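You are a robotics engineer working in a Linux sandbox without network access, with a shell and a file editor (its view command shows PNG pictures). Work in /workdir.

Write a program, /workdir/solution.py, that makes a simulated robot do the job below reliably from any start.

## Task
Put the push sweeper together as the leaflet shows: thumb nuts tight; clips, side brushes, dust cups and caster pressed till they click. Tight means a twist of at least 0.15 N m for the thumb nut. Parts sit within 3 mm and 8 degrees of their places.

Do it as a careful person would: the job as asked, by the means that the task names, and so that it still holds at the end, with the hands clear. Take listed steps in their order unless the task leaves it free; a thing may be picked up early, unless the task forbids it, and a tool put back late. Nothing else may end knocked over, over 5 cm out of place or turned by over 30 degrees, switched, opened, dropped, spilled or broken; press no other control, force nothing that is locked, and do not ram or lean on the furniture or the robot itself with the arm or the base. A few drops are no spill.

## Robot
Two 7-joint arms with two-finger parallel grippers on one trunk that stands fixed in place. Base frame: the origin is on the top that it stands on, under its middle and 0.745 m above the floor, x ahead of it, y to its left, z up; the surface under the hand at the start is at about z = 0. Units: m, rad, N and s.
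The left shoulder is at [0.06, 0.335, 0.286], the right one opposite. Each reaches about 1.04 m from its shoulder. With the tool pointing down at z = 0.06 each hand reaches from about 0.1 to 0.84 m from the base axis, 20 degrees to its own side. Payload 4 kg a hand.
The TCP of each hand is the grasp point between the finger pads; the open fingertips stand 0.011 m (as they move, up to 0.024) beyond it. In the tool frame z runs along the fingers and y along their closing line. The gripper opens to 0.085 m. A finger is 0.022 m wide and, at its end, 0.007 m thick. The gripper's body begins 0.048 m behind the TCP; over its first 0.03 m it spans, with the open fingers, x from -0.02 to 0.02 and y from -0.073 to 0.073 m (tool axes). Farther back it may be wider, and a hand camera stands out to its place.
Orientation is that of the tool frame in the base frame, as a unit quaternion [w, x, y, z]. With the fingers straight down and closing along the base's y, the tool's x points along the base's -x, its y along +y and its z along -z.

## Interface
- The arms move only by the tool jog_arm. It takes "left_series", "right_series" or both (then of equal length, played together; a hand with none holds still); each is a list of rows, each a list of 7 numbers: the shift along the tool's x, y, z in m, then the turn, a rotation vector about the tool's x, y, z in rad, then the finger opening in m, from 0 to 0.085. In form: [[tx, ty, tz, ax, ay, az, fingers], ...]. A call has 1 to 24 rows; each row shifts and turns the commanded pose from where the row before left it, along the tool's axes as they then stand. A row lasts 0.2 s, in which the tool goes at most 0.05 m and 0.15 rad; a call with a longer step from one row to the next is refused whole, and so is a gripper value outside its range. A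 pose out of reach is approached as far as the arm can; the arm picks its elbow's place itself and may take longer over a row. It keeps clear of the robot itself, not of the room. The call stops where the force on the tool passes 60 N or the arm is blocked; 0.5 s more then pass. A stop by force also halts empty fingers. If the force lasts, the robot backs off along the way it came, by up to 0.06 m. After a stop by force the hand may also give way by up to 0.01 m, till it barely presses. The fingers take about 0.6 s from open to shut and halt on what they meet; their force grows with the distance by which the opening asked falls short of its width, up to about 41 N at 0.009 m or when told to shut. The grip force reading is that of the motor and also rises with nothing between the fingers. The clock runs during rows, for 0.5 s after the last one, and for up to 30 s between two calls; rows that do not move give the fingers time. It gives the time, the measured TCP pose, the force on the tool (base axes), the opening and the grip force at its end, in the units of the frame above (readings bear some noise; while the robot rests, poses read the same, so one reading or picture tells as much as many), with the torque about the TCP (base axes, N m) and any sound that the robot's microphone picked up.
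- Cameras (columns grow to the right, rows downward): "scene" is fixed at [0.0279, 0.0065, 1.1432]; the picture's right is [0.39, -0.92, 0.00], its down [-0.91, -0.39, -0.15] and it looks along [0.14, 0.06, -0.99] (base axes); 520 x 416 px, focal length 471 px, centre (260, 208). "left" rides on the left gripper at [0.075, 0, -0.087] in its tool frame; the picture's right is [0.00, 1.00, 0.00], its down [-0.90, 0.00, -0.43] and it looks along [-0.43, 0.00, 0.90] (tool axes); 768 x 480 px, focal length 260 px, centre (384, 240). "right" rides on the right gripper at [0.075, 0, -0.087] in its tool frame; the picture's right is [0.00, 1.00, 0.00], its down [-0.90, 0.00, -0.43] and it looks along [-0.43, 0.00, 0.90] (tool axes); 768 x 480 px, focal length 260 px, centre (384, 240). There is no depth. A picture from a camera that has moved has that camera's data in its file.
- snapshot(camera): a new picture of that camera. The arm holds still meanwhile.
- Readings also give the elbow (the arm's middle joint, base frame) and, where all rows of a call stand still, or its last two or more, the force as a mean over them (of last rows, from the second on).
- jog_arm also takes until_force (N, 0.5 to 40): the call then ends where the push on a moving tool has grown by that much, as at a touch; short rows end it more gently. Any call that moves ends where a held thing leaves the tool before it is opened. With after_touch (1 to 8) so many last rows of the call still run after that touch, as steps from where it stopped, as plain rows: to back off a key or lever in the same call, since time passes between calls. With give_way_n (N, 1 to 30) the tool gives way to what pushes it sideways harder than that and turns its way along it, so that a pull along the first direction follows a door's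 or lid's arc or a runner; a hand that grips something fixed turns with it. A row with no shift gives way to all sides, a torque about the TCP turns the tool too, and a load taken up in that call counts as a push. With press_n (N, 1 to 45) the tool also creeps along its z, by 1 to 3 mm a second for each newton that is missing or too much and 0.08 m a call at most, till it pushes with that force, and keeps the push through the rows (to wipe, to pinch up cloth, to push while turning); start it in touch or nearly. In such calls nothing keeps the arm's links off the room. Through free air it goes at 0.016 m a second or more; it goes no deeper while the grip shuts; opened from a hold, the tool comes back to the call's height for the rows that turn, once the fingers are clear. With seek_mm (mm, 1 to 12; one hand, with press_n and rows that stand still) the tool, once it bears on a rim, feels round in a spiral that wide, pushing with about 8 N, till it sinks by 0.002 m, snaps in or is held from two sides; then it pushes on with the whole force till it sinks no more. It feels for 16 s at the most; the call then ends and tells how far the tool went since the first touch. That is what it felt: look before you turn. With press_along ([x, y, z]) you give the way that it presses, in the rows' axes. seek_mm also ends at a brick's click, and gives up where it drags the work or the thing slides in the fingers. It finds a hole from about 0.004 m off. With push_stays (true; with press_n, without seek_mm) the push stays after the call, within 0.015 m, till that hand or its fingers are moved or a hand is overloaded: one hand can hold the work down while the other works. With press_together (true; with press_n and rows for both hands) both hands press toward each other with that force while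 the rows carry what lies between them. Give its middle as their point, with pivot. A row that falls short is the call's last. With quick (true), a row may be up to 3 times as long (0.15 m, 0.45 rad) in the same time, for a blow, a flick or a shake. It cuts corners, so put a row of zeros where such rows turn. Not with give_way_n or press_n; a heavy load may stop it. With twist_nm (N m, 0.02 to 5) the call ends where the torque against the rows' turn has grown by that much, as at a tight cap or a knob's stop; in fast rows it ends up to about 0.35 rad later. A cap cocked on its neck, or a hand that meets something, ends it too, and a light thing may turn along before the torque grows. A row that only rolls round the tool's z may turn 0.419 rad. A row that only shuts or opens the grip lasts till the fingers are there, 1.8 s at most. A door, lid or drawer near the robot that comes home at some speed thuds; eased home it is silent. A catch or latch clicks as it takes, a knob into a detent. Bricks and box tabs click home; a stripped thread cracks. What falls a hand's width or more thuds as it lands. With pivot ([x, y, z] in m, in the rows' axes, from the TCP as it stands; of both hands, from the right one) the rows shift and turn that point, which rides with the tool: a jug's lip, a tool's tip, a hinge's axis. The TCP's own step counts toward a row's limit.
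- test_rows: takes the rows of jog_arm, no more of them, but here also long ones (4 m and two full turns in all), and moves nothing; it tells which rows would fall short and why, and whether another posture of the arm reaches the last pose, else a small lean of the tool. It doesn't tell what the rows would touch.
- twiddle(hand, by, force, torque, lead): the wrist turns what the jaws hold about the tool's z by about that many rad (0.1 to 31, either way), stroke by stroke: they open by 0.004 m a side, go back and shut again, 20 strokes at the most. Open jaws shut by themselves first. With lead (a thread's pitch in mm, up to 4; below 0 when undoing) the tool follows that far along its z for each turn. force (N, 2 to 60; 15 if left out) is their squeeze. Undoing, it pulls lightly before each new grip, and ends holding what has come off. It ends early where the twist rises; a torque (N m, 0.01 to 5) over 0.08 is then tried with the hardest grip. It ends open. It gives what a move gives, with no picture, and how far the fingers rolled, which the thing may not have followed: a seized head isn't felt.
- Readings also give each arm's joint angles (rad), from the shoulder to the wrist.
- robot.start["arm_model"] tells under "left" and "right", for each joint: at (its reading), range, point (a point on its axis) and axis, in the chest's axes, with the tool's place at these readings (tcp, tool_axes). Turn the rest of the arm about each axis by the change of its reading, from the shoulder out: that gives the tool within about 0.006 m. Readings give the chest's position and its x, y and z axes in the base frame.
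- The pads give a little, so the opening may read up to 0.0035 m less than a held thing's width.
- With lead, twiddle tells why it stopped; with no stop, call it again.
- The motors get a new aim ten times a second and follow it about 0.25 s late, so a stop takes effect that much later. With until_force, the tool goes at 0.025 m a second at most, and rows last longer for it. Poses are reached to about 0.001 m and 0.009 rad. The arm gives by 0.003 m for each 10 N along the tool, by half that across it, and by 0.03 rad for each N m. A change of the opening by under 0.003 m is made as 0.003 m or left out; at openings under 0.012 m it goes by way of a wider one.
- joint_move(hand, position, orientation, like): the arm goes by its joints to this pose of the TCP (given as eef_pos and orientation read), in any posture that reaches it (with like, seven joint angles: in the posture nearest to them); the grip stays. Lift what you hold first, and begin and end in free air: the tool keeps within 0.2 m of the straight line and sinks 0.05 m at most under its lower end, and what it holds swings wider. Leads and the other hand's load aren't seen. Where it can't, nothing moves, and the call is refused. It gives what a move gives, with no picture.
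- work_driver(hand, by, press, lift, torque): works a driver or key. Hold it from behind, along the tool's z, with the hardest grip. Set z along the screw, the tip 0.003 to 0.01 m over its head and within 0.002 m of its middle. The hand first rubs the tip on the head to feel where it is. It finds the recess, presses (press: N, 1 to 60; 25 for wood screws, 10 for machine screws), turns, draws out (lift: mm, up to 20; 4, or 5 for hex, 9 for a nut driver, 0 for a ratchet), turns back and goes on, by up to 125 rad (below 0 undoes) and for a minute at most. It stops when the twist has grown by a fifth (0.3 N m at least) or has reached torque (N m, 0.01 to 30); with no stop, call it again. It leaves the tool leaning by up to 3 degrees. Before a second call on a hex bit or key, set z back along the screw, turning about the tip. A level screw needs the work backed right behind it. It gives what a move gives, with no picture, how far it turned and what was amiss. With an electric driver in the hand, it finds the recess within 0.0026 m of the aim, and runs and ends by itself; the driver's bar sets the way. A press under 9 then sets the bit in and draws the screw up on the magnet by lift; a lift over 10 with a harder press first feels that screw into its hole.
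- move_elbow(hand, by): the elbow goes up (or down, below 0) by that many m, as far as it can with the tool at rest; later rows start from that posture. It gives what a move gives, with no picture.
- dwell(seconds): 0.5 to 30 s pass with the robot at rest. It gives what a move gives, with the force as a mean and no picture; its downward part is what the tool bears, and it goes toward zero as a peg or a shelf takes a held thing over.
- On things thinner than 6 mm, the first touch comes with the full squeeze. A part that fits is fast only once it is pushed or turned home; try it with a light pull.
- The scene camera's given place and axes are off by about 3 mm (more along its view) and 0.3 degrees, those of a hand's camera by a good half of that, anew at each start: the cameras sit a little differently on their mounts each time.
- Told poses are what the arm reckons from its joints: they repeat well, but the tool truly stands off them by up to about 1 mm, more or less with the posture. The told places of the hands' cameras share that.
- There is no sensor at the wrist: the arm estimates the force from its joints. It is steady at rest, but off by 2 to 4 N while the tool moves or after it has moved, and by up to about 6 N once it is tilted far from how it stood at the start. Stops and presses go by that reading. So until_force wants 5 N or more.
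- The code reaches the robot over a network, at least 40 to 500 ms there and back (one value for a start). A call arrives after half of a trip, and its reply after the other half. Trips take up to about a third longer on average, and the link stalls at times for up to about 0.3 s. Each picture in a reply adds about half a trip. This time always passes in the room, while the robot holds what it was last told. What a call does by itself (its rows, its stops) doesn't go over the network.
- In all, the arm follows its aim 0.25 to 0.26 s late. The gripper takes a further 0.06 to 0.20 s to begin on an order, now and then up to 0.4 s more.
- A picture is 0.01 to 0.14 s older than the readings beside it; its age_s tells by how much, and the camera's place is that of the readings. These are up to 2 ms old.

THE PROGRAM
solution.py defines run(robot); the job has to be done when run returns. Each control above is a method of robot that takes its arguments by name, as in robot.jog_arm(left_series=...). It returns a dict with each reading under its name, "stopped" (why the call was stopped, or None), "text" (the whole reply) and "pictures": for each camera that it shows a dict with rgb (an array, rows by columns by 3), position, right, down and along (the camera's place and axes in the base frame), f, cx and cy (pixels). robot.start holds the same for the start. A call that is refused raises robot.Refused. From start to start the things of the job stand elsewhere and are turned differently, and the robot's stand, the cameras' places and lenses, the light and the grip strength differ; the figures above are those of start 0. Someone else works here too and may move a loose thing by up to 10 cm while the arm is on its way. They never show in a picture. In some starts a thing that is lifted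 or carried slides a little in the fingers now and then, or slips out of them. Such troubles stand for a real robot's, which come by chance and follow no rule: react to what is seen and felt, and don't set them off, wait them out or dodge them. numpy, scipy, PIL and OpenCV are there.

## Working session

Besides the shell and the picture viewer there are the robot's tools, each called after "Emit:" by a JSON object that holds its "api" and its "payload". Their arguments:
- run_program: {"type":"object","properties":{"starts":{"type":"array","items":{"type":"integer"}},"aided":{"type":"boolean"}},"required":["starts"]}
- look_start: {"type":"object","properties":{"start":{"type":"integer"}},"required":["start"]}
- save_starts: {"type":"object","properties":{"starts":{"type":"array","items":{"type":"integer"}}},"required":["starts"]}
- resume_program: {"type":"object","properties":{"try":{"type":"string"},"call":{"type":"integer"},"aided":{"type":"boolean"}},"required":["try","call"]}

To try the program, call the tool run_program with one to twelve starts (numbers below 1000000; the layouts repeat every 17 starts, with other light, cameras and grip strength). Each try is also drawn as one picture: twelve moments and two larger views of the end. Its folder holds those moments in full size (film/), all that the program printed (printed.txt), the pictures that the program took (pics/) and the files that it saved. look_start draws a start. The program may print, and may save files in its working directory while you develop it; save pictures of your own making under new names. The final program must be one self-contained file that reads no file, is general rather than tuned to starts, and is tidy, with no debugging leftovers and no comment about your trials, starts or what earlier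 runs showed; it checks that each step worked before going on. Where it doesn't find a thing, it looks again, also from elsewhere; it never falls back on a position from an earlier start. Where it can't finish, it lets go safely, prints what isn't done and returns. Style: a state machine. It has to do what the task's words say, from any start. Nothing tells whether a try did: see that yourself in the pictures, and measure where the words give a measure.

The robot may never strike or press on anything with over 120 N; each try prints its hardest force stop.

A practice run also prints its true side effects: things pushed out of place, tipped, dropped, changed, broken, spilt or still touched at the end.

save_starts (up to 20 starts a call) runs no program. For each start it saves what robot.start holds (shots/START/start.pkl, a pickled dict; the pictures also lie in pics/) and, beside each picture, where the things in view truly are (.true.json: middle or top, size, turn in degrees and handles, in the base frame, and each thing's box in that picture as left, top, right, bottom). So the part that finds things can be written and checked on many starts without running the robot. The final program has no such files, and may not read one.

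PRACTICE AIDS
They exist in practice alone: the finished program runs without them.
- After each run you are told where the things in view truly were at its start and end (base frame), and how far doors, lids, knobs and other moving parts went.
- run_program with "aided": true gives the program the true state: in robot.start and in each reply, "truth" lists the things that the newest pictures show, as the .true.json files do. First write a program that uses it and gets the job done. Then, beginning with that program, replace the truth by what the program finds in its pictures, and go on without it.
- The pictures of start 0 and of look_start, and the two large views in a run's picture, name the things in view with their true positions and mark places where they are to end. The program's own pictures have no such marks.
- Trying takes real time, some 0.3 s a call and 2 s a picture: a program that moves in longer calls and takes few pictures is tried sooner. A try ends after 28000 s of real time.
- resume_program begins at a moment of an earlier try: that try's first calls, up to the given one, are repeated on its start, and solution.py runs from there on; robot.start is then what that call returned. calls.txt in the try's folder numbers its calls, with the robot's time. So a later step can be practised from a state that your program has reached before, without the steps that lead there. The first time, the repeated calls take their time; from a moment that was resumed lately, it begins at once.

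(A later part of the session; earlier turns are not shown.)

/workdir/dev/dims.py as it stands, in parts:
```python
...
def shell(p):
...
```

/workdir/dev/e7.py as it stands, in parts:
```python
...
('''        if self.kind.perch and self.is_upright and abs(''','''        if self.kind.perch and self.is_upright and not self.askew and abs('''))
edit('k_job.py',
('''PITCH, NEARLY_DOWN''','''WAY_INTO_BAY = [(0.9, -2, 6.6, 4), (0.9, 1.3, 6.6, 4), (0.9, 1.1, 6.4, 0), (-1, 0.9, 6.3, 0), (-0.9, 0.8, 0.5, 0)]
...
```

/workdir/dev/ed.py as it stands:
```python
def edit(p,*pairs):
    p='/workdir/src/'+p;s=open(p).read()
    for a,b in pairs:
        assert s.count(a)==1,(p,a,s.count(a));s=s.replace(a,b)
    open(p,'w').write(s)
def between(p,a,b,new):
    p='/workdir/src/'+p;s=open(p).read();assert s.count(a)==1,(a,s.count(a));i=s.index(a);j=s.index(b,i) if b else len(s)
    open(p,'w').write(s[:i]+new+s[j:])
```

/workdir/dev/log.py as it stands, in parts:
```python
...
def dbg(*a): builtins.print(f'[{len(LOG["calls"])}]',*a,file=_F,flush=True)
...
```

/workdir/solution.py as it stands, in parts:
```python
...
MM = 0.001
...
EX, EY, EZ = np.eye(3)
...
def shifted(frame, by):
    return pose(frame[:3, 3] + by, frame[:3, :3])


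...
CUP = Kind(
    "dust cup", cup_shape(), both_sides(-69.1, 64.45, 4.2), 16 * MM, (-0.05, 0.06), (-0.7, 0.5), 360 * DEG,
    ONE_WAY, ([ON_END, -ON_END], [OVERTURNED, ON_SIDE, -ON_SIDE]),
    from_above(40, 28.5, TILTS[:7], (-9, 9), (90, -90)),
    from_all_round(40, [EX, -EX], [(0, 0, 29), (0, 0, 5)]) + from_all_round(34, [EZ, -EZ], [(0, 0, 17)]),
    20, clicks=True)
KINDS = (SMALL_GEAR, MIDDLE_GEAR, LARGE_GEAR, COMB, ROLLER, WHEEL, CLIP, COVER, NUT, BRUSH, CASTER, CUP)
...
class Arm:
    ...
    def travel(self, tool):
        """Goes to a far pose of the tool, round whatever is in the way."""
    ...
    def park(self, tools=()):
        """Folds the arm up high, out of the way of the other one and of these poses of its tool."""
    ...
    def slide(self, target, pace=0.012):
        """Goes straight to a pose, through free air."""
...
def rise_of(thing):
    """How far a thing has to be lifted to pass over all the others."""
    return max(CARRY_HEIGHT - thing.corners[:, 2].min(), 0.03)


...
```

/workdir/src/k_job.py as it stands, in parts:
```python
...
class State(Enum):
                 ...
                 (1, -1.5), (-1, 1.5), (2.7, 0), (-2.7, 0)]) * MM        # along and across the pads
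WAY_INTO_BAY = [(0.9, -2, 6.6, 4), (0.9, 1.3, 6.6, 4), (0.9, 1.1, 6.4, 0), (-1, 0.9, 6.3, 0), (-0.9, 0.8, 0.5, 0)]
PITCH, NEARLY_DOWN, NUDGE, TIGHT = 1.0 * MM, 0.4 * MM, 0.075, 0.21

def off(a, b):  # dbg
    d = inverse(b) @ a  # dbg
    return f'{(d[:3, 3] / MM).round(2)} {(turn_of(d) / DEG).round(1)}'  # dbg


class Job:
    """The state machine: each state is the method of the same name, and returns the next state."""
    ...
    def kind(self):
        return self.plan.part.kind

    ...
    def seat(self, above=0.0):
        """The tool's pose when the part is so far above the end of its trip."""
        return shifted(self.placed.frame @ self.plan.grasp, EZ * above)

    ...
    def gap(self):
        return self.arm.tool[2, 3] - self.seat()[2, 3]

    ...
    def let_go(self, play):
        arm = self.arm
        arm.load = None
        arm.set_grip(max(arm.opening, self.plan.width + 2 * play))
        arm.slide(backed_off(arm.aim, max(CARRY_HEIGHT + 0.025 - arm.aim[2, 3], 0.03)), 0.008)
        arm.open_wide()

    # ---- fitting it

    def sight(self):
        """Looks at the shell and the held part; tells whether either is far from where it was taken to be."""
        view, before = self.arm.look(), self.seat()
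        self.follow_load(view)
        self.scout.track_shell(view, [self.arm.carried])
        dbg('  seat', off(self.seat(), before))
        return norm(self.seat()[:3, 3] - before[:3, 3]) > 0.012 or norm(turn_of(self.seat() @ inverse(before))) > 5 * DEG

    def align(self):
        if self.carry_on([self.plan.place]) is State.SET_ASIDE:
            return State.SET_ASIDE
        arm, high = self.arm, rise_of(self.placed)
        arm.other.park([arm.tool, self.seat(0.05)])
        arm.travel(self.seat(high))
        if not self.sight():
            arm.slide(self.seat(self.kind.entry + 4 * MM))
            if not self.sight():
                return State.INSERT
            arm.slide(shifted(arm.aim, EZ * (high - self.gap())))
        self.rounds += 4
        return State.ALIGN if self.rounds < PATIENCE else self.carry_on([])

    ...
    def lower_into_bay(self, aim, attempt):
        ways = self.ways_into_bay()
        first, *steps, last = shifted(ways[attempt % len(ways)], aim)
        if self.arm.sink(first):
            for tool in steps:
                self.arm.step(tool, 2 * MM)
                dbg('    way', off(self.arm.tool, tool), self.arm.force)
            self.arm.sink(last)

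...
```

```bash
cd /workdir/dev && python - <<'E'
from ed import *
edit('k_job.py',('''shifted(ways[attempt % len(ways)], aim)''','''[shifted(tool, aim) for tool in ways[attempt % len(ways)]]'''))
E
cat e6.py; cat > x_cup.py <<'E'
_survey=Job.survey
def survey(self):
    s=_survey(self)
    for k in KINDS:
        if k is not CUP: self.room.open_places[k]=[]
    return s
Job.survey=survey
_insert=Job.insert
def insert(self):
    arm=self.arm;rng=np.random.default_rng(len(self.room.open_places[CUP]))
    for k,aim in enumerate([(0,0),(1,1),(-1,1),(1,-1),(-1,-1),(0,1.6),(0,-1.6),(1.4,0),(-1.4,0),(0,0)]):
        before=self.room.shell.frame
        aim=self.room.shell.frame[:3,:2]@np.array(aim)*MM
        arm.slide(shifted(self.seat(CUP.entry+3*MM),aim),4*MM)
        self.lower_into_bay(aim,0)
        g=self.gap();f=arm.force
        arm.slide(shifted(arm.aim,EZ*(CUP.entry+4*MM-self.gap())),4*MM)
        self.sight()
        dbg('TRIAL',k,'gap',round(g/MM,1),f,'shell moved',off(self.room.shell.frame,before))
    return _insert(self)
Job.insert=insert
E
cat build.py; cd .. && python dev/build.py log.py x_cup.py && tail -25 solution.py
```

```text
def _insert(self):
    arm=self.arm;ax=self.room.shell.frame[:3,:3]
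    def measure(tag):
        v=arm.look();tool=v.told@inverse(CAMERA);p=arm.load.at(tool@arm.load.frame);o=Outline(v,p)
        f=settle([o],p,leeway((5,5,5),(8,8,8)),ax,(4,3,2,2,2,2));before=self.room.shell.frame
        self.scout.track_shell(v,[p.at(f)])
        rel=inverse(self.placed.frame)@f
        dbg('  ',tag,round(o.agreement(f),2),'cup in place',(rel[:3,3]/MM).round(1),(turn_of(rel)/DEG).round(1),'believed',off(p.frame,self.placed.frame),'shell',off(self.room.shell.frame,before))
    for x,y in [(0,0),(0,-0.7),(0,0.7),(0,-1.4),(0,-2.1),(0,-2.8),(0,1.4),(0,2.4),(-0.7,0),(-1.4,0),(-0.7,-0.7),(-1.4,-0.7),(-1.4,0.7),(0.7,-0.7),(-2.4,0)]:
        aim=ax@np.array([x,y,0])*MM
        arm.slide(shifted(arm.aim,EZ*(15*MM-self.gap())),4*MM)
        arm.slide(shifted(self.seat(15*MM),aim),4*MM)
        dbg('PROBE',x,y);measure('above')
        f0=arm.force;tr=[]
        for h in np.arange(12,-1,-1.5):
            arm.step(shifted(self.seat(h*MM),aim),2*MM);lag=(arm.tool[2,3]-arm.aim[2,3])/MM
            tr.append(f'{self.gap()/MM:.1f}/{(arm.force-f0)[2]:.0f}')
            if lag>2.2 or self.gap()<2.5*MM: break
        dbg('   ',' '.join(tr),'F',((arm.force-f0)@ax).round(1),'M',(np.array(arm.reading[arm.side+'_moment'])@ax).round(2));measure('down ')
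    return State.DONE
Job.insert=_insert
import sys,glob,re
parts=sorted(glob.glob('/workdir/src/*.py'))
def source(extra=()):
    s=''.join(open(p).read() for p in parts)
    if not extra: s='\n'.join(l for l in s.split('\n') if not (l.strip().startswith('dbg(') or l.endswith('# dbg')));s=re.sub(r'\n{4,}','\n\n\n',s)
    return s+''.join('\n\n'+(open('/workdir/dev/'+e).read() if e.endswith('.py') else 'RESUME=(%r,%s)\n'%tuple(e.split(':'))+open('/workdir/dev/resume.py').read()) for e in extra)
if __name__=='__main__': open('/workdir/solution.py','w').write(source(sys.argv[1:]))
    except Exception: dbg(traceback.format_exc());builtins.print(traceback.format_exc()[-500:])
    pickle.dump(LOG,open('log.pkl','wb')); builtins.print(len(_SHOWN),'msgs:',' | '.join(list(dict.fromkeys(_SHOWN))[-4:]),'cpu',round(_time.process_time()))


_survey=Job.survey
def survey(self):
    s=_survey(self)
    for k in KINDS:
        if k is not CUP: self.room.open_places[k]=[]
    return s
Job.survey=survey
_insert=Job.insert
def insert(self):
    arm=self.arm;rng=np.random.default_rng(len(self.room.open_places[CUP]))
    for k,aim in enumerate([(0,0),(1,1),(-1,1),(1,-1),(-1,-1),(0,1.6),(0,-1.6),(1.4,0),(-1.4,0),(0,0)]):
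        before=self.room.shell.frame
        aim=self.room.shell.frame[:3,:2]@np.array(aim)*MM
        arm.slide(shifted(self.seat(CUP.entry+3*MM),aim),4*MM)
        self.lower_into_bay(aim,0)
        g=self.gap();f=arm.force
        arm.slide(shifted(arm.aim,EZ*(CUP.entry+4*MM-self.gap())),4*MM)
        self.sight()
        dbg('TRIAL',k,'gap',round(g/MM,1),f,'shell moved',off(self.room.shell.frame,before))
    return _insert(self)
Job.insert=insert
```

Emit:
{"api": "run_program", "payload": {"starts": [66,61,79,68]}}

```text
start 66: the program ran to its end; ended at 701 s after 401 calls; force stops 0; side effects: none; picture: runs/025_start66/film.png
truly, at the start (base frame, m): sweeper shell middle [0.29, -0.252, 0.023], turned -87.0 degrees; small gear middle [0.126, 0.083, 0.01], turned -156.0 degrees; large gear middle [0.233, 0.105, 0.019], turned 49.0 degrees; sweeper wheel middle [0.451, -0.61, 0.033], turned -85.0 degrees; small gear middle [0.259, -0.548, 0.01], turned -85.0 degrees; middle gear middle [0.018, -0.419, 0.01], turned 64.0 degrees; large gear middle [0.339, -0.469, 0.019], turned -166.0 degrees; sweeper wheel middle [0.455, -0.662, 0.033], turned -85.0 degrees; brush roller middle [0.441, -0.504, 0.033], turned -85.0 degrees; lint comb middle [0.299, 0.06, 0.019], turned -86.0 degrees; gear cover middle [0.448, -0.252, 0.013], turned -93.0 degrees; axle clip middle [0.563, 0.057, 0.008], turned -72.0 degrees; dust cup middle [0.109, -0.081, 0.017], turned 109.0 degrees; thumb nut middle [0.217, 0.011, 0.008], turned -41.0 degrees; side brush middle [0.368, 0.035, 0.009], turned -3.0 degrees; axle clip middle [0.557, -0.497, 0.008], turned -111.0 degrees
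truly, at the end (base frame, m): sweeper shell middle [0.279, -0.243, 0.023], turned -91.0 degrees; small gear middle [0.126, 0.083, 0.01], turned -156.0 degrees; middle gear middle [0.152, -0.263, 0.01], turned -95.0 degrees; large gear middle [0.233, 0.105, 0.019], turned 49.0 degrees; sweeper wheel middle [0.451, -0.61, 0.033], turned -85.0 degrees; small gear middle [0.259, -0.548, 0.01], turned -85.0 degrees; middle gear middle [0.018, -0.419, 0.01], turned 64.0 degrees; large gear middle [0.339, -0.469, 0.019], turned -166.0 degrees; sweeper wheel middle [0.455, -0.662, 0.033], turned -85.0 degrees; brush roller middle [0.441, -0.504, 0.033], turned -85.0 degrees; lint comb middle [0.299, 0.06, 0.019], turned -86.0 degrees; gear cover middle [0.448, -0.252, 0.013], turned -93.0 degrees; axle clip middle [0.563, 0.057, 0.008], turned -72.0 degrees; dust cup middle [0.209, -0.306, 0.021], turned -91.0 degrees; thumb nut middle [0.217, 0.011, 0.008], turned -41.0 degrees; side brush middle [0.368, 0.035, 0.009], turned -3.0 degrees
1 msgs: the sweeper is put together cpu 71

start 61: the program ran to its end; ended at 555 s after 342 calls; force stops 0; side effects: none; picture: runs/025_start61/film.png
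truly, at the start (base frame, m): sweeper shell middle [0.294, -0.15, 0.023], turned -90.0 degrees; middle gear middle [0.328, 0.37, 0.01], turned -154.0 degrees; large gear middle [0.221, 0.115, 0.019], turned 27.0 degrees; sweeper wheel middle [0.431, -0.469, 0.033], turned -92.0 degrees; small gear middle [0.532, -0.639, 0.01], turned 152.0 degrees; middle gear middle [0.331, -0.605, 0.01], turned 64.0 degrees; sweeper wheel middle [0.428, -0.521, 0.033], turned -92.0 degrees; brush roller middle [0.436, -0.363, 0.033], turned -92.0 degrees; lint comb middle [0.297, 0.045, 0.019], turned 16.0 degrees; gear cover middle [0.443, -0.068, 0.013], turned -89.0 degrees; axle clip middle [0.394, 0.258, 0.008], turned 137.0 degrees; dust cup middle [0.117, -0.068, 0.017], turned -39.0 degrees; thumb nut middle [0.077, 0.059, 0.008], turned 111.0 degrees; side brush middle [0.557, 0.081, 0.009], turned 56.0 degrees; axle clip middle [0.344, -0.418, 0.008], turned 4.0 degrees; dust cup middle [0.137, -0.423, 0.017], turned 83.0 degrees
truly, at the end (base frame, m): sweeper shell middle [0.279, -0.132, 0.023], turned -92.0 degrees; small gear middle [0.188, 0.217, 0.01], turned 171.0 degrees; middle gear middle [0.328, 0.37, 0.01], turned -154.0 degrees; large gear middle [0.221, 0.115, 0.019], turned 27.0 degrees; sweeper wheel middle [0.431, -0.469, 0.033], turned -92.0 degrees; small gear middle [0.532, -0.639, 0.01], turned 152.0 degrees; middle gear middle [0.331, -0.605, 0.01], turned 64.0 degrees; large gear middle [0.145, -0.547, 0.019], turned -20.0 degrees; sweeper wheel middle [0.428, -0.521, 0.033], turned -92.0 degrees; brush roller middle [0.436, -0.363, 0.033], turned -92.0 degrees; lint comb middle [0.297, 0.045, 0.019], turned 16.0 degrees; gear cover middle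 [0.443, -0.068, 0.013], turned -89.0 degrees; axle clip middle [0.394, 0.258, 0.008], turned 137.0 degrees; dust cup middle [0.213, -0.065, 0.021], turned -92.0 degrees; thumb nut middle [0.077, 0.059, 0.008], turned 111.0 degrees; side brush middle [0.557, 0.081, 0.009], turned 56.0 degrees
1 msgs: the sweeper is put together cpu 97

start 79: the program ran to its end; ended at 735 s after 461 calls; force stops 0; side effects: none; picture: runs/025_start79/film.png
truly, at the start (base frame, m): sweeper shell middle [0.244, -0.1, 0.023], turned -90.0 degrees; small gear middle [0.163, 0.415, 0.01], turned 162.0 degrees; middle gear middle [0.039, -0.149, 0.01], turned 98.0 degrees; large gear middle [0.186, 0.156, 0.019], turned 16.0 degrees; sweeper wheel middle [0.401, -0.444, 0.033], turned -89.0 degrees; middle gear middle [0.108, -0.239, 0.01], turned 89.0 degrees; large gear middle [0.191, -0.406, 0.019], turned -65.0 degrees; sweeper wheel middle [0.401, -0.497, 0.033], turned -89.0 degrees; brush roller middle [0.399, -0.338, 0.033], turned -89.0 degrees; lint comb middle [0.163, 0.299, 0.019], turned -123.0 degrees; gear cover middle [0.387, -0.105, 0.013], turned -89.0 degrees; axle clip middle [0.006, 0.081, 0.008], turned 131.0 degrees; dust cup middle [0.302, 0.122, 0.017], turned 85.0 degrees; thumb nut middle [0.371, 0.088, 0.008], turned -19.0 degrees; side brush middle [0.484, 0.163, 0.009], turned 154.0 degrees; axle clip middle [0.27, -0.458, 0.008], turned -165.0 degrees
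truly, at the end (base frame, m): sweeper shell middle [0.225, -0.092, 0.023], turned -90.0 degrees; small gear middle [0.163, 0.415, 0.01], turned 162.0 degrees; middle gear middle [0.039, -0.149, 0.01], turned 98.0 degrees; large gear middle [0.186, 0.156, 0.019], turned 16.0 degrees; sweeper wheel middle [0.401, -0.444, 0.033], turned -89.0 degrees; small gear middle [0.133, -0.514, 0.01], turned -99.0 degrees; middle gear middle [0.108, -0.239, 0.01], turned 89.0 degrees; large gear middle [0.191, -0.406, 0.019], turned -65.0 degrees; sweeper wheel middle [0.401, -0.497, 0.033], turned -89.0 degrees; brush roller middle [0.399, -0.338, 0.033], turned -89.0 degrees; lint comb middle [0.163, 0.299, 0.019], turned -123.0 degrees; gear cover middle [0.387, -0.105, 0.013], turned -89.0 degrees; axle clip middle [0.006, 0.081, 0.008], turned 131.0 degrees; dust cup middle [0.155, -0.156, 0.021], turned -91.0 degrees; thumb nut middle [0.371, 0.088, 0.008], turned -19.0 degrees; side brush middle [0.484, 0.163, 0.009], turned 154.0 degrees
3 msgs: ALIGN: the dust cup has slipped out | GRASP: the fingers don't find the dust cup as it was seen | the sweeper is put together cpu 108

start 68: the program ran to its end; ended at 584 s after 335 calls; force stops 0; side effects: none; picture: runs/025_start68/film.png
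truly, at the start (base frame, m): sweeper shell middle [0.304, 0.04, 0.023], turned -90.0 degrees; small gear middle [0.125, 0.071, 0.01], turned -119.0 degrees; middle gear middle [0.416, 0.458, 0.01], turned -157.0 degrees; large gear middle [0.341, 0.417, 0.019], turned -75.0 degrees; sweeper wheel middle [0.453, -0.277, 0.033], turned -88.0 degrees; small gear middle [0.233, -0.191, 0.01], turned -22.0 degrees; middle gear middle [0.286, -0.309, 0.01], turned 62.0 degrees; large gear middle [0.146, -0.079, 0.019], turned 55.0 degrees; sweeper wheel middle [0.454, -0.33, 0.033], turned -88.0 degrees; brush roller middle [0.45, -0.171, 0.033], turned -88.0 degrees; lint comb middle [0.196, 0.271, 0.019], turned -149.0 degrees; gear cover middle [0.452, 0.047, 0.013], turned -96.0 degrees; axle clip middle [0.156, 0.366, 0.008], turned 148.0 degrees; dust cup middle [0.454, 0.384, 0.017], turned -166.0 degrees; thumb nut middle [0.21, 0.35, 0.008], turned 87.0 degrees; axle clip middle [0.174, -0.175, 0.008], turned -95.0 degrees
truly, at the end (base frame, m): sweeper shell middle [0.286, 0.031, 0.023], turned -90.0 degrees; small gear middle [0.125, 0.071, 0.01], turned -119.0 degrees; middle gear middle [0.416, 0.458, 0.01], turned -157.0 degrees; large gear middle [0.341, 0.417, 0.019], turned -75.0 degrees; sweeper wheel middle [0.453, -0.277, 0.033], turned -88.0 degrees; small gear middle [0.233, -0.191, 0.01], turned -22.0 degrees; middle gear middle [0.286, -0.309, 0.01], turned 62.0 degrees; large gear middle [0.146, -0.079, 0.019], turned 55.0 degrees; sweeper wheel middle [0.454, -0.33, 0.033], turned -88.0 degrees; brush roller middle [0.45, -0.171, 0.033], turned -88.0 degrees; lint comb middle [0.196, 0.271, 0.019], turned -149.0 degrees; gear cover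 middle [0.452, 0.047, 0.013], turned -96.0 degrees; axle clip middle [0.156, 0.366, 0.008], turned 148.0 degrees; dust cup middle [0.217, 0.095, 0.021], turned -90.0 degrees; thumb nut middle [0.21, 0.35, 0.008], turned 87.0 degrees; side brush middle [0.22, 0.547, 0.009], turned 124.0 degrees
1 msgs: the sweeper is put together cpu 73
```

```bash
cd /workdir && for s in 66 61 79 68; do echo $s; grep -E 'TRIAL|PLAN|insert|push|blocked' runs/025_start$s/log.txt | sed -E 's/^\[[0-9]+\] //; s/ +/ /g' | cut -c1-110 | sed -E 's/shell moved (\[[^]]*\]).* ([-0-9.]+) ?\]$/\1 \2/'; done | head -130
```

```text
66
PLAN dust cup right 0.87 [-0.069 0.064 0.004] [ 0.021 -0.669 0.017] w 40.0 lean 10 10
TRIAL 0 gap 0.9 [-0.4 1.3 1.5] [-0.54 1.12 -0.29] 0.
TRIAL 1 gap 1.2 [ 1.2 -0.6 -1. ] [0.22 1.61 0.16] -0.3
TRIAL 2 gap 1.1 [0. 0.9 0.6] [-1.4 2.06 -0.12] 0.
 blocked 4.0 [-1.6 -0.2 12.8] to go 4.0
TRIAL 3 gap 4.9 [ 1.2 -1.2 -1.3] [0.16 0.23 0.04] -0.
 blocked 2.7 [-1.6 1. 4.2] to go 3.4
TRIAL 4 gap 3.5 [ 0.7 1.2 -1.3] [-0.65 -0.49 -0.05] 0.1
TRIAL 5 gap 1.3 [ 0.7 -0.1 3. ] [-0.52 2.09 0.25] -0.2
 blocked 2.1 [ 0. -0.6 6.3] to go 2.4
TRIAL 6 gap 8.9 [ 0.9 -0.4 0.4] [-0.02 -0.03 -0.09] 0.
 blocked 2.3 [ 0.9 -0.2 6.8] to go 2.8
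TRIAL 7 gap 9.1 [ 1.5 0.2 -0.2] [ 0.14 0.15 -0.09] -0.
 blocked 2.6 [ 0.3 -0.5 7.8] to go 2.9
TRIAL 8 gap 10.3 [ 1.7 0.9 -3. ] [-0.03 -0.16 0.13] 0.
 blocked 3.9 [-1. 0.6 7.4] to go 4.3
TRIAL 9 gap 5.4 [ 1.2 1.8 -1.6] [0.12 0.05 0.06] 0.
 blocked 3.8 [-0.4 -0.5 10.7] to go 4.2
 insert 0 gap 5.5 [ 1.6 -0.4] [ 1.7 0.1 -1.1]
 blocked 4.0 [-0.3 -0.4 3.5] to go 4.2
 insert 1 gap 7.0 [0.8 1.1] [ 0.7 0.1 -1.5]
 blocked 2.1 [-1.2 -1.2 9. ] to go 2.2
 insert 2 gap 8.9 [1.4 0.7] [1.3 0. 0.5]
 blocked 2.8 [-2.1 -1.7 8. ] to go 2.9
 insert 3 gap 10.1 [ 1.6 -0.9] [ 1.3 -1.2 -0.8]
 insert 4 gap 3.0 [0.4 0.5] [ 2.6 -1.2 0.4]
 push 18 gap 0.8 [ 0.9 -2.8 2. ] False
 push 30 gap 0.5 [-0.3 -3.6 11.6] False
PLAN dust cup left 2.59 [-0.069 -0.064 0.004] [ 0.109 -0.081 0.016] w 40.0 lean 20 20
TRIAL 0 gap 1.8 [-0.3 0.7 2.5] [-0.43 0.9 0.03] -0.2
 blocked 1.7 [-1.2 0.1 3.9] to go 4.6
TRIAL 1 gap 5.2 [ 0.1 -1. 3.1] [ 0.26 1.82 -0.16] -0.3
TRIAL 2 gap 1.8 [1. 0.4 5.1] [-0.92 1.68 -0.06] -0.5
 blocked 2.4 [-0.7 0.9 5.1] to go 5.3
TRIAL 3 gap 5.1 [-0.2 -0.7 1.3] [-0.41 -1.82 0.21] 0.
TRIAL 4 gap 1.5 [-0.5 0.4 7.1] [-1.83 -0.47 0.06] -0.3
TRIAL 5 gap 1.6 [0.1 0.3 6.5] [-0.57 1.55 0.01] -0.5
TRIAL 6 gap 1.6 [ 0.4 -0.1 5.6] [-1.76 -1.39 -0.24] -0.4
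 blocked 1.5 [ 0.2 -2.1 6. ] to go 2.0
TRIAL 7 gap 2.0 [ 1.3 -0.6 5.2] [-0.66 0.31 0.2 ] -0.2
TRIAL 8 gap 1.6 [ 0.4 -0.2 3.3] [-1.88 0.8 -0.05] -0.4
 blocked 1.3 [0.6 1.8 4.4] to go 1.4
TRIAL 9 gap 1.8 [1.8 2.2 3.8] [-0.47 0.95 -0.1 ] -0.5
 insert 0 gap 1.6 [-1.2 0.4] [1.7 0.4 3.5]
 push 18 gap 1.3 [-0.9 4.1 17.7] False
 push 30 gap 0.4 [-0.8 7.2 30.3] True
61
PLAN dust cup left 1.45 [-0.069 0.064 0.004] [ 0.119 -0.068 0.017] w 40.0 lean 20 20
TRIAL 0 gap 1.6 [ 0.9 -0.1 3. ] [-0.66 0.74 -0.14] 0.1
TRIAL 1 gap 1.7 [0.1 1.1 5. ] [-0.09 1.76 0.04] -0.3
TRIAL 2 gap 1.6 [-0.2 0.2 4.7] [-2.3 2.04 0.14] 0.3
TRIAL 3 gap 1.2 [0.3 0.9 4.8] [0.09 0.49 0.11] -0.
TRIAL 4 gap 1.3 [0.7 0.8 6.7] [-1.35 0.38 0.01] 0.3
 blocked 4.8 [-1.1 1.5 3.8] to go 7.9
TRIAL 5 gap 8.3 [2.6 2.6 6.2] [-1.16 2.31 -0.16] -0.3
 blocked 5.8 [-0.5 -0.1 8.6] to go 6.0
TRIAL 6 gap 6.4 [ 2. -0.6 5. ] [-0.69 -2.46 0.08] 0.1
 blocked 1.8 [-0.8 -0.6 5.4] to go 2.0
TRIAL 7 gap 12.1 [ 0. -1.2 4.6] [ 0.13 -0.3 0.06] -0.
 blocked 1.8 [ 0.4 -1.5 6.9] to go 2.2
TRIAL 8 gap 12.2 [-0.1 -1.2 3.1] [-0.12 0.66 -0.01] -0.1
TRIAL 9 gap 1.5 [2.1 0.2 4.5] [-1.05 0.63 0.07] 0.1
 insert 0 gap 1.2 [-0.6 1.6] [-0.2 1.2 5.2]
 push 18 gap 0.8 [-1.3 3.6 17.4] False
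 push 30 gap -0.3 [-1.2 5.9 30.6] True
PLAN dust cup right 3.77 [-0.069 -0.064 0.004] [ 0.136 -0.423 0.017] w 40.0 lean 30 30
TRIAL 0 gap 1.9 [-1.2 0.4 3.3] [-0.32 1.52 -0.05] -0.4
 blocked 2.1 [ 0. -0.8 7. ] to go 2.1
TRIAL 1 gap 10.8 [-1.9 -1.3 1.7] [-0.03 0.03 0.1 ] -0.
 blocked 1.5 [0.4 0.9 4.7] to go 4.4
TRIAL 2 gap 5.0 [-0.7 0.4 1.6] [-1.34 2.87 -0.02] -0.5
 blocked 1.5 [-1.7 1.2 3.6] to go 1.6
TRIAL 3 gap 2.2 [-2.2 1.7 2.6] [-0.07 1.01 0.04] -0.2
TRIAL 4 gap 1.4 [-1.3 0.1 4.3] [-1.74 0.56 -0.04] -0.3
TRIAL 5 gap 1.4 [-1.2 -0.2 5.4] [-0.65 3. 0.31] -0.4
 blocked 1.7 [ 0.7 -0.3 4.9] to go 1.8
TRIAL 6 gap 2.3 [-1.3 0.4 2.3] [-0.75 -0.13 -0.33] -0.1
TRIAL 7 gap 1.4 [-2.2 0.8 5.7] [ 0.1 1.36 -0.06] -0.2
 blocked 4.0 [0. 0.3 6. ] to go 6.9
TRIAL 8 gap 7.4 [-1.5 0.4 5.3] [-0.34 0.04 -0.01] -0.
TRIAL 9 gap 1.3 [-0.8 0.3 4.4] [-0.85 0.2 -0.01] -0.1
 insert 0 gap 1.3 [-0.6 0.2] [-1.5 1.7 4.2]
 push 18 gap 0.8 [-1.1 1.4 16.1] False
 push 30 gap -0.2 [-1.7 1.2 30.5] True
79
PLAN dust cup left 0.28 [-0.069 0.064 0.004] [0.301 0.124 0.017] w 40.0 lean 0 0
PLAN dust cup left 1.21 [-0.069 0.064 0.004] [ 0.211 -0.306 0.017] w 40.0 lean 10 10
TRIAL 0 gap 1.7 [-1.2 -1. 1.3] [-0.84 0.92 0.07] 0.1
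TRIAL 1 gap 1.7 [-1.4 -0.6 1. ] [-0.28 1.32 0.02] -0.2
TRIAL 2 gap 1.7 [-1.3 -1.1 -0.5] [-1.68 1.4 0.04] 0.1
TRIAL 3 gap 1.8 [-3.1 -0.3 0.4] [-0.52 -2.2 -0.05] 0.3
TRIAL 4 gap 1.9 [-0.6 0.3 1.1] [-2.27 -1.42 0.14] 0.5
TRIAL 5 gap 1.8 [-1.5 0. 0.5] [-1.67 0.96 -0.03] 0.1
TRIAL 6 gap 1.8 [-1.7 -0.8 0.3] [-1.11 -1.58 -0.1 ] 0.4
TRIAL 7 gap 1.8 [-3.4 1. 0.6] [-0.11 1.04 0.2 ] -0.2
TRIAL 8 gap 1.8 [-1.8 1. 1.4] [-1.55 0.18 -0.15] 0.1
TRIAL 9 gap 1.9 [-2.6 -0.1 1.6] [-0.61 -0.01 -0.03] 0.
 insert 0 gap 2.0 [-1.2 -0.1] [-1.9 0.2 0.8]
 push 18 gap 0.2 [-2.8 2. 16.9] True
PLAN dust cup left 8.46 staged [0.233 0.137 0.022] w 34.0 lean 45 45
PLAN dust cup right 9.24 staged [0.232 0.136 0.016] w 40.0 lean 31 60
PLAN dust cup left 4.85 staged [0.3 0.186 0.043] w 40.0 lean 15 55
PLAN dust cup left 0.64 [-0.069 -0.064 0.004] [0.401 0.175 0.017] w 40.0 lean 10 10
TRIAL 0 gap 1.5 [-1.5 -0.5 0.6] [-0.55 0.22 -0.01] -0.2
 blocked 1.7 [0. 2.4 4.4] to go 4.6
TRIAL 1 gap 5.3 [-2. -0.1 -0.2] [-0.01 1.88 0.16] -0.2
TRIAL 2 gap 1.5 [-1.3 -0.1 2. ] [-1.46 1.28 -0.06] -0.4
TRIAL 3 gap 1.4 [-2.3 0.5 0.5] [-0.01 -0. 0.2 ] -0.
TRIAL 4 gap 1.2 [-2.6 0.1 1.6] [-2.32 -0.19 -0.19] 0.
TRIAL 5 gap 1.8 [-2.3 -0.7 1.6] [-0.7 1.85 -0. ] -0.5
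 blocked 5.1 [0.5 1.3 2.2] to go 8.0
TRIAL 6 gap 9.0 [-1.8 0.7 1. ] [-0.46 0.01 -0.06] 0.
TRIAL 7 gap 1.6 [-2. -1.3 -0.1] [-0.44 0.54 0.17] -0.2
 blocked 4.3 [ 0.1 -1.8 2.3] to go 7.2
TRIAL 8 gap 8.2 [-1.3 -0.2 -0.8] [-0.67 0.88 -0.14] -0.3
TRIAL 9 gap 1.5 [-2.4 0.2 -0.1] [-0.3 0.28 -0.04] -0.1
 insert 0 gap 1.3 [0.1 1. ] [-1.9 -0.6 -0.4]
 push 18 gap 0.8 [-2.4 4.2 16.5] False
 push 30 gap -0.1 [-2.6 9. 30.9] True
68
PLAN dust cup right 0.23 [-0.069 -0.064 0.004] [ 0.331 -0.164 0.017] w 40.0 lean 0 0
TRIAL 0 gap 1.5 [ 1.9 -1.1 1.3] [-0.7 -0.79 0.06] 0.1
TRIAL 1 gap 1.3 [ 1.6 -0.2 1.6] [ 0.74 0.33 -0.1 ] 0.
TRIAL 2 gap 1.2 [ 1.3 -1.1 2.3] [-1.7 -0.1 -0.09] -0.1
TRIAL 3 gap 1.0 [1.8 0.4 2.1] [-0.35 -1.88 0.21] 0.1
TRIAL 4 gap 1.2 [ 2. -1.3 2.9] [-1.8 -1.79 -0.1 ] -0.2
TRIAL 5 gap 1.0 [ 1.3 -1.3 2.6] [-0.86 0.66 0.09] -0.3
TRIAL 6 gap 1.1 [ 1.7 -1.1 3.8] [-1.45 -1.95 -0.29] -0.2
TRIAL 7 gap 1.2 [ 1.5 -0.4 5.1] [-0.69 -0.33 -0.07] -0.1
```

```bash
cd /workdir && awk '/PLAN/{n++} n==1' runs/025_start66/log.txt | grep -E 'TRIAL|settled|load|insert|push|press|placed|heard' | sed -E 's/ +/ /g' | cut -c1-90 | head -70; grep -E 'TRIAL' runs/025_start68/log.txt | awk '{printf "%s ", $5}'
```

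```text
[72] load 0.9 0.91 [-0.1 0.2 0.1] 0.5 40.0 
[72] settled 0.91 [-0.1 0.2 0.1] [-0.3 0.5 -0.1]
[74] load 0.93 0.93 [-0.1 0. 0.1] 0.1 40.0 
[74] settled 0.93 [-0.1 0. 0.2] [ 0.1 -0. 0. ]
[85] load 0.93 0.93 [-0. 0. 0.] 0.1 40.0 
[85] settled 0.93 [-0. 0. 0.] [0.1 0. 0.1]
[85] TRIAL 0 gap 0.9 [-0.4 1.3 1.5] shell moved [-0.54 1.12 -0.29] [0. 0. 0.]
[96] load 0.93 0.93 [-0. 0. 0.] 0.1 40.0 
[96] settled 0.93 [-0. 0. 0.] [ 0. 0.1 -0. ]
[96] TRIAL 1 gap 1.2 [ 1.2 -0.6 -1. ] shell moved [0.22 1.61 0.16] [ 0. -0. -0.3]
[107] load 0.93 0.93 [-0. 0. 0.] 0.0 40.0 
[107] settled 0.93 [-0. 0. 0.] [0.1 0. 0. ]
[107] TRIAL 2 gap 1.1 [0. 0.9 0.6] shell moved [-1.4 2.06 -0.12] [-0. 0. 0.]
[119] load 0.93 0.93 [-0. 0. -0.] 0.1 40.0 
[119] settled 0.93 [-0. 0. -0.] [ 0.1 0.1 -0. ]
[119] TRIAL 3 gap 4.9 [ 1.2 -1.2 -1.3] shell moved [0.16 0.23 0.04] [-0. -0. -0.]
[131] load 0.67 0.8 [-1.3 0. 0.7] 6.8 40.0 
[131] settled 0.86 [-1.4 -0.1 1.6] [-0.4 6.2 -0.1]
[131] TRIAL 4 gap 3.5 [ 0.7 1.2 -1.3] shell moved [-0.65 -0.49 -0.05] [0. 0. 0.1]
[142] load 0.95 0.95 [-0.2 0. -0.1] 1.0 40.0 
[142] settled 0.95 [-0.3 0. -0.1] [0.1 1. 0.2]
[142] TRIAL 5 gap 1.3 [ 0.7 -0.1 3. ] shell moved [-0.52 2.09 0.25] [-0. -0. -0.2]
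[150] load 0.92 0.92 [-0.2 -0. 0. ] 0.8 40.0 
[150] settled 0.92 [-0.2 -0. 0.1] [-0.1 0.8 0. ]
[150] TRIAL 6 gap 8.9 [ 0.9 -0.4 0.4] shell moved [-0.02 -0.03 -0.09] [ 0. -0. 0.]
[158] load 0.93 0.93 [-0. -0. 0.] 0.0 40.0 
[158] settled 0.93 [-0. 0. 0.] [0. 0.1 0. ]
[158] TRIAL 7 gap 9.1 [ 1.5 0.2 -0.2] shell moved [ 0.14 0.15 -0.09] [-0. -0. -0.]
[166] load 0.92 0.92 [-0. 0. 0.] 0.1 40.0 
[166] settled 0.92 [-0. 0. 0.] [0. 0. 0.1]
[166] TRIAL 8 gap 10.3 [ 1.7 0.9 -3. ] shell moved [-0.03 -0.16 0.13] [0. 0. 0.]
[179] load 0.92 0.92 [-0. -0. 0.1] 0.1 40.0 
[179] settled 0.92 [-0. -0. 0.1] [-0. 0. 0.1]
[179] TRIAL 9 gap 5.4 [ 1.2 1.8 -1.6] shell moved [0.12 0.05 0.06] [ 0. -0. 0.]
[189] insert 0 gap 5.5 [ 1.6 -0.4] [ 1.7 0.1 -1.1]
[192] load 0.94 0.94 [-0. -0. -0.1] 0.2 40.0 
[192] settled 0.94 [-0. -0. -0.1] [-0.1 0.2 0. ]
[203] insert 1 gap 7.0 [0.8 1.1] [ 0.7 0.1 -1.5]
[206] load 0.95 0.95 [ 0. -0. -0.] 0.0 40.0 
[206] settled 0.95 [ 0. -0. -0.] [-0. -0. 0.]
[212] insert 2 gap 8.9 [1.4 0.7] [1.3 0. 0.5]
[214] load 0.95 0.95 [-0. 0. 0.] 0.1 40.0 
[214] settled 0.95 [ 0. 0. -0.] [ 0. -0. 0.]
[220] insert 3 gap 10.1 [ 1.6 -0.9] [ 1.3 -1.2 -0.8]
[222] load 0.95 0.95 [-0. -0. 0.1] 0.1 40.0 
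[222] settled 0.95 [-0. -0. 0.1] [-0. 0.1 0. ]
[232] insert 4 gap 3.0 [0.4 0.5] [ 2.6 -1.2 0.4]
[233] push 18 gap 0.8 [ 0.9 -2.8 2. ] False
[234] push 30 gap 0.5 [-0.3 -3.6 11.6] False
[239] placed dust cup 1 [0.95 0.96] [0.23 0.38 0.88] [-0.2 -0.3 0.5]
[246] heard: snap
[246] press 25 [ 0.11 -0.21 1.07] [-0.2 -0.3 0. ] [ 0.8 -1.8 24.4] True
1.5 1.3 1.2 1.0 1.2 1.0 1.1 1.2 1.5 1.1 1.7 1.6 1.6 4.8 11.6 8.9 2.0 1.5 8.3 1.6 
```

```bash
cd /workdir && for s in 66 61 79 68; do grep -E 'ways|PLAN' runs/025_start$s/log.txt | sed -E 's/^\[[0-9]+\] +//; s/PLAN.*lean/\nPLAN/; s/ways //' | tr '\n' ' '; echo; done;  awk '/PLAN/{n++} n==2' runs/025_start68/log.txt | grep -E 'TRIAL|settled|blocked|way ' | sed -E 's/ +/ /g' | cut -c1-90 | sed -n 10,48p
```

```text
 PLAN 10 10 [0.25  inf] [0.26  inf] [0.26  inf] [0.28  inf] [0.29  inf] [0.37  inf] [inf inf] [inf inf] [inf inf] [inf inf] [inf inf] [inf inf] [inf inf] [inf inf] [inf inf]  PLAN 20 20 [0.17 0.29] [0.17 0.28] [0.17 0.23] [0.41 0.22] [0.17 0.22] [0.17 0.21] [0.16 0.2 ] [0.17 0.18] [0.16 0.18] [0.16 0.18] [0.16 0.18] 
 PLAN 20 20 [0.08 0.09] [0.08 0.09] [0.08 0.08] [0.08 0.08] [0.08 0.08] [0.08 0.08] [0.08 0.08] [0.08 0.08] [0.08 0.08] [0.08 0.08] [0.08 0.09]  PLAN 30 30 [0.02 0.05] [0.02 0.05] [0.02 0.05] [0.02 0.04] [0.02 0.04] [0.02 0.04] [0.02 0.04] [0.02 0.04] [0.02 0.05] [0.02 0.05] [0.02 0.07] 
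 PLAN 0 0  PLAN 10 10 [0.11 0.15] [0.12 0.14] [0.13 0.13] [0.15 0.13] [0.16 0.15] [0.21 0.2 ] [0.26 0.25] [0.31 0.31] [0.31 0.32] [0.37 0.39] [0.39 0.4 ]  PLAN 45 45  PLAN 31 60  PLAN 15 55  PLAN 10 10 [0.1  0.14] [0.1  0.15] [0.1  0.14] [0.1  0.15] [0.1  0.15] [0.1  0.19] [0.1  0.19] [0.11 0.23] [0.11 0.23] [0.11 0.23] [0.11 0.24] 
 PLAN 0 0 [0.19 0.11] [0.2  0.13] [0.21 0.13] [0.22 0.15] [0.22 0.15] [0.24 0.17] [0.26 0.18] [0.28 0.2 ] [0.29 0.21] [0.31 0.22] [0.31 0.22]  PLAN 0 0 [0.26 0.17] [0.27 0.18] [0.26 0.18] [0.28 0.2 ] [0.26 0.2 ] [0.26 0.19] [0.29 0.24] [0.31 0.27] [0.31 0.27] [0.31 0.29] [0.33 0.34] 
[229] way [ 0.04 0.29 -0.43] [-0. 0.2 0.2] [ 2. -0.8 1. ]
[233] settled 0.83 [ 0. 0. -0.] [0. 0. 0.]
[233] TRIAL 1 gap 1.6 [ 1.8 -1.3 5. ] shell moved [-0.12 0.21 0.13] [ 0. 0. -0.1]
[238] way [ 0.22 -0.38 -0.55] [ 0.1 -0.4 0.1] [1.4 0.6 3.4]
[239] way [ 0.12 -0.38 -0.3 ] [-0.4 -0. 0.1] [ 1.7 -0.8 -0.2]
[240] way [-0.21 0.12 -0.29] [-0.4 -0.1 0.1] [ 2.6 -0.9 -0.9]
[244] settled 0.86 [ 0.1 -0. 0. ] [ 0. -0.2 -0.1]
[244] TRIAL 2 gap 1.6 [ 0.4 -0.4 3.8] shell moved [-2.5 0.69 -0.29] [-0. -0. 0.1]
[249] way [ 0.57 -0.8 -0.34] [-0.1 0.1 -0.1] [1.2 0. 0.6]
[250] way [ 0.38 -0.29 -0.91] [ 0.2 0.2 -0.2] [0.2 0.3 0.7]
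[251] way [-0.25 -0.58 0.29] [ 0.2 0.2 -0.2] [ 1.1 -0.5 1.3]
[253] blocked 3.8 [ 0.2 -1.3 7.9] to go 3.9
[256] settled 0.86 [-0.5 -0. -2.5] [ 0.5 -1.1 -0.6]
[256] TRIAL 3 gap 4.8 [ 0.8 -2.4 2. ] shell moved [-0.54 -0.9 -0.06] [-0. -0. 0.1]
[260] blocked 1.4 [0.9 1.7 4.4] to go 1.8
[263] settled 0.86 [ 0. 0. -0.] [ 0.1 0.2 -0. ]
[263] TRIAL 4 gap 11.6 [ 1.4 -0.1 2.7] shell moved [-0.35 0.16 0.48] [ 0. 0.1 -0. ]
[268] way [ 0.58 -0.58 -0.23] [-0. 0.3 -0. ] [1.1 0.5 0.2]
[269] way [ 0.54 -0.49 -3.63] [ 0. 0.4 -0.2] [ 0.5 -1.3 8.4]
[270] way [ 0.31 0.61 -3.64] [-0.3 0.4 0. ] [ 3.5 -0.4 8.6]
[271] blocked 5.0 [-1.1 -1.4 1.7] to go 8.0
[274] settled 0.85 [-0.8 -0. 0.3] [-0.2 1.7 0.2]
[274] TRIAL 5 gap 8.9 [ 1.2 -0.9 0.7] shell moved [-0.96 0.39 -0.34] [-0. -0.1 0.2]
[279] way [ 1.3 -0.59 -0.43] [ 0. -0.1 -0.1] [1. 0.6 1.2]
[280] way [ 0.15 -0.56 -0.47] [-0.1 -0.1 -0. ] [ 1.7 -1.2 -0.1]
[281] way [ 0.32 -0.16 -0.68] [-0.2 -0.1 -0.1] [ 2.4 -0.9 0.3]
[285] settled 0.86 [ 0.2 0. -0.4] [-0.1 1.1 0. ]
[285] TRIAL 6 gap 2.0 [ 0.7 -0.5 3.1] shell moved [-0.9 -1.82 0.05] [-0. 0.1 0.2]
[290] way [ 0.22 -0.53 -0.18] [-0. -0. 0.1] [ 0.5 -0.4 1.7]
[291] way [ 0.85 -0.89 -0.75] [0. 0.2 0.2] [ 0.7 -0.7 0.8]
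[292] way [ 0.84 -0.69 -0.46] [-0.1 0.3 0.2] [ 1.4 -0.6 0.8]
[296] settled 0.84 [-0. 0. 0.] [ 0.1 0. -0. ]
[296] TRIAL 7 gap 1.5 [ 0.8 -0.9 2.9] shell moved [-0.4 0.2 0.09] [-0. 0. -0.]
[301] way [ 0.57 -0.68 -1.16] [-0.1 0.2 -0.1] [ 1.3 -0.8 0.8]
[302] way [-0.08 -0.44 -2.01] [ 0.1 0.4 -0.2] [-1. -2.1 4.2]
[303] way [ 0.59 -0.85 -2.14] [-0.1 0.4 -0.1] [ 1.8 -0.6 3.2]
[304] blocked 4.6 [-1. 1.2 10.4] to go 7.5
[307] settled 0.84 [ 0. -0. -0.1] [-0.1 0.2 -0. ]
[307] TRIAL 8 gap 8.3 [ 1.1 -1.3 0.2] shell moved [-0.4 -0.4 -0.1] [ 0. -0. 0.2]
```

```bash
cd /workdir/dev && python - <<'E'
from ed import *
edit('k_job.py',
('''WAY_INTO_BAY = [(0.9, -2, 6.6, 4), (0.9, 1.3, 6.6, 4), (0.9, 1.1, 6.4, 0), (-1, 0.9, 6.3, 0), (-0.9, 0.8, 0.5, 0)]
''','''WAY_INTO_BAY = [(1.3, -1.8, 6.6, 4), (1.3, 1.1, 6.6, 4), (1.3, 0.9, 6.4, 0), (-1.6, 0.7, 6.3, 0),
                (-1.3, 0.6, 0.5, 0)]      # a cup's leading edge: mm ahead, lengthwise and up, and degrees of dip
'''),
('''        arm, high = self.arm, rise_of(self.placed)
        arm.other.park([arm.tool, self.seat(0.05)])
        arm.travel(self.seat(high))
        if not self.sight():
            arm.slide(self.seat(self.kind.entry + 4 * MM))
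            if not self.sight():
                return State.INSERT
            arm.slide(shifted(arm.aim, EZ * (high - self.gap())))
        self.rounds += 4
''','''        arm = self.arm
        arm.other.park([arm.tool, self.seat(0.05)])
        arm.travel(self.seat(rise_of(self.placed)))
        if self.sight():
            return self.back_out()
        arm.slide(self.seat(self.kind.entry + 4 * MM))
        return self.back_out() if self.sight() else State.INSERT

    def back_out(self):
        """Lifts the part clear, to come at its place anew."""
        self.arm.slide(shifted(self.arm.aim, EZ * max(rise_of(self.placed) - self.gap(), 0)))
        self.rounds += 4
'''),
('''                self.sight()
                arm.slide(shifted(self.seat(kind.entry + 3 * MM), aim), 4 * MM)''','''                if self.sight():
                    return self.back_out()
                arm.slide(shifted(self.seat(kind.entry + 3 * MM), aim), 4 * MM)'''),
('''                dbg('    way', off(self.arm.tool, tool), self.arm.force)
''',''))
E
cd .. && python dev/build.py log.py && python -c "
import ast;ast.parse(open('solution.py').read())"
```

```text
(no output)
```

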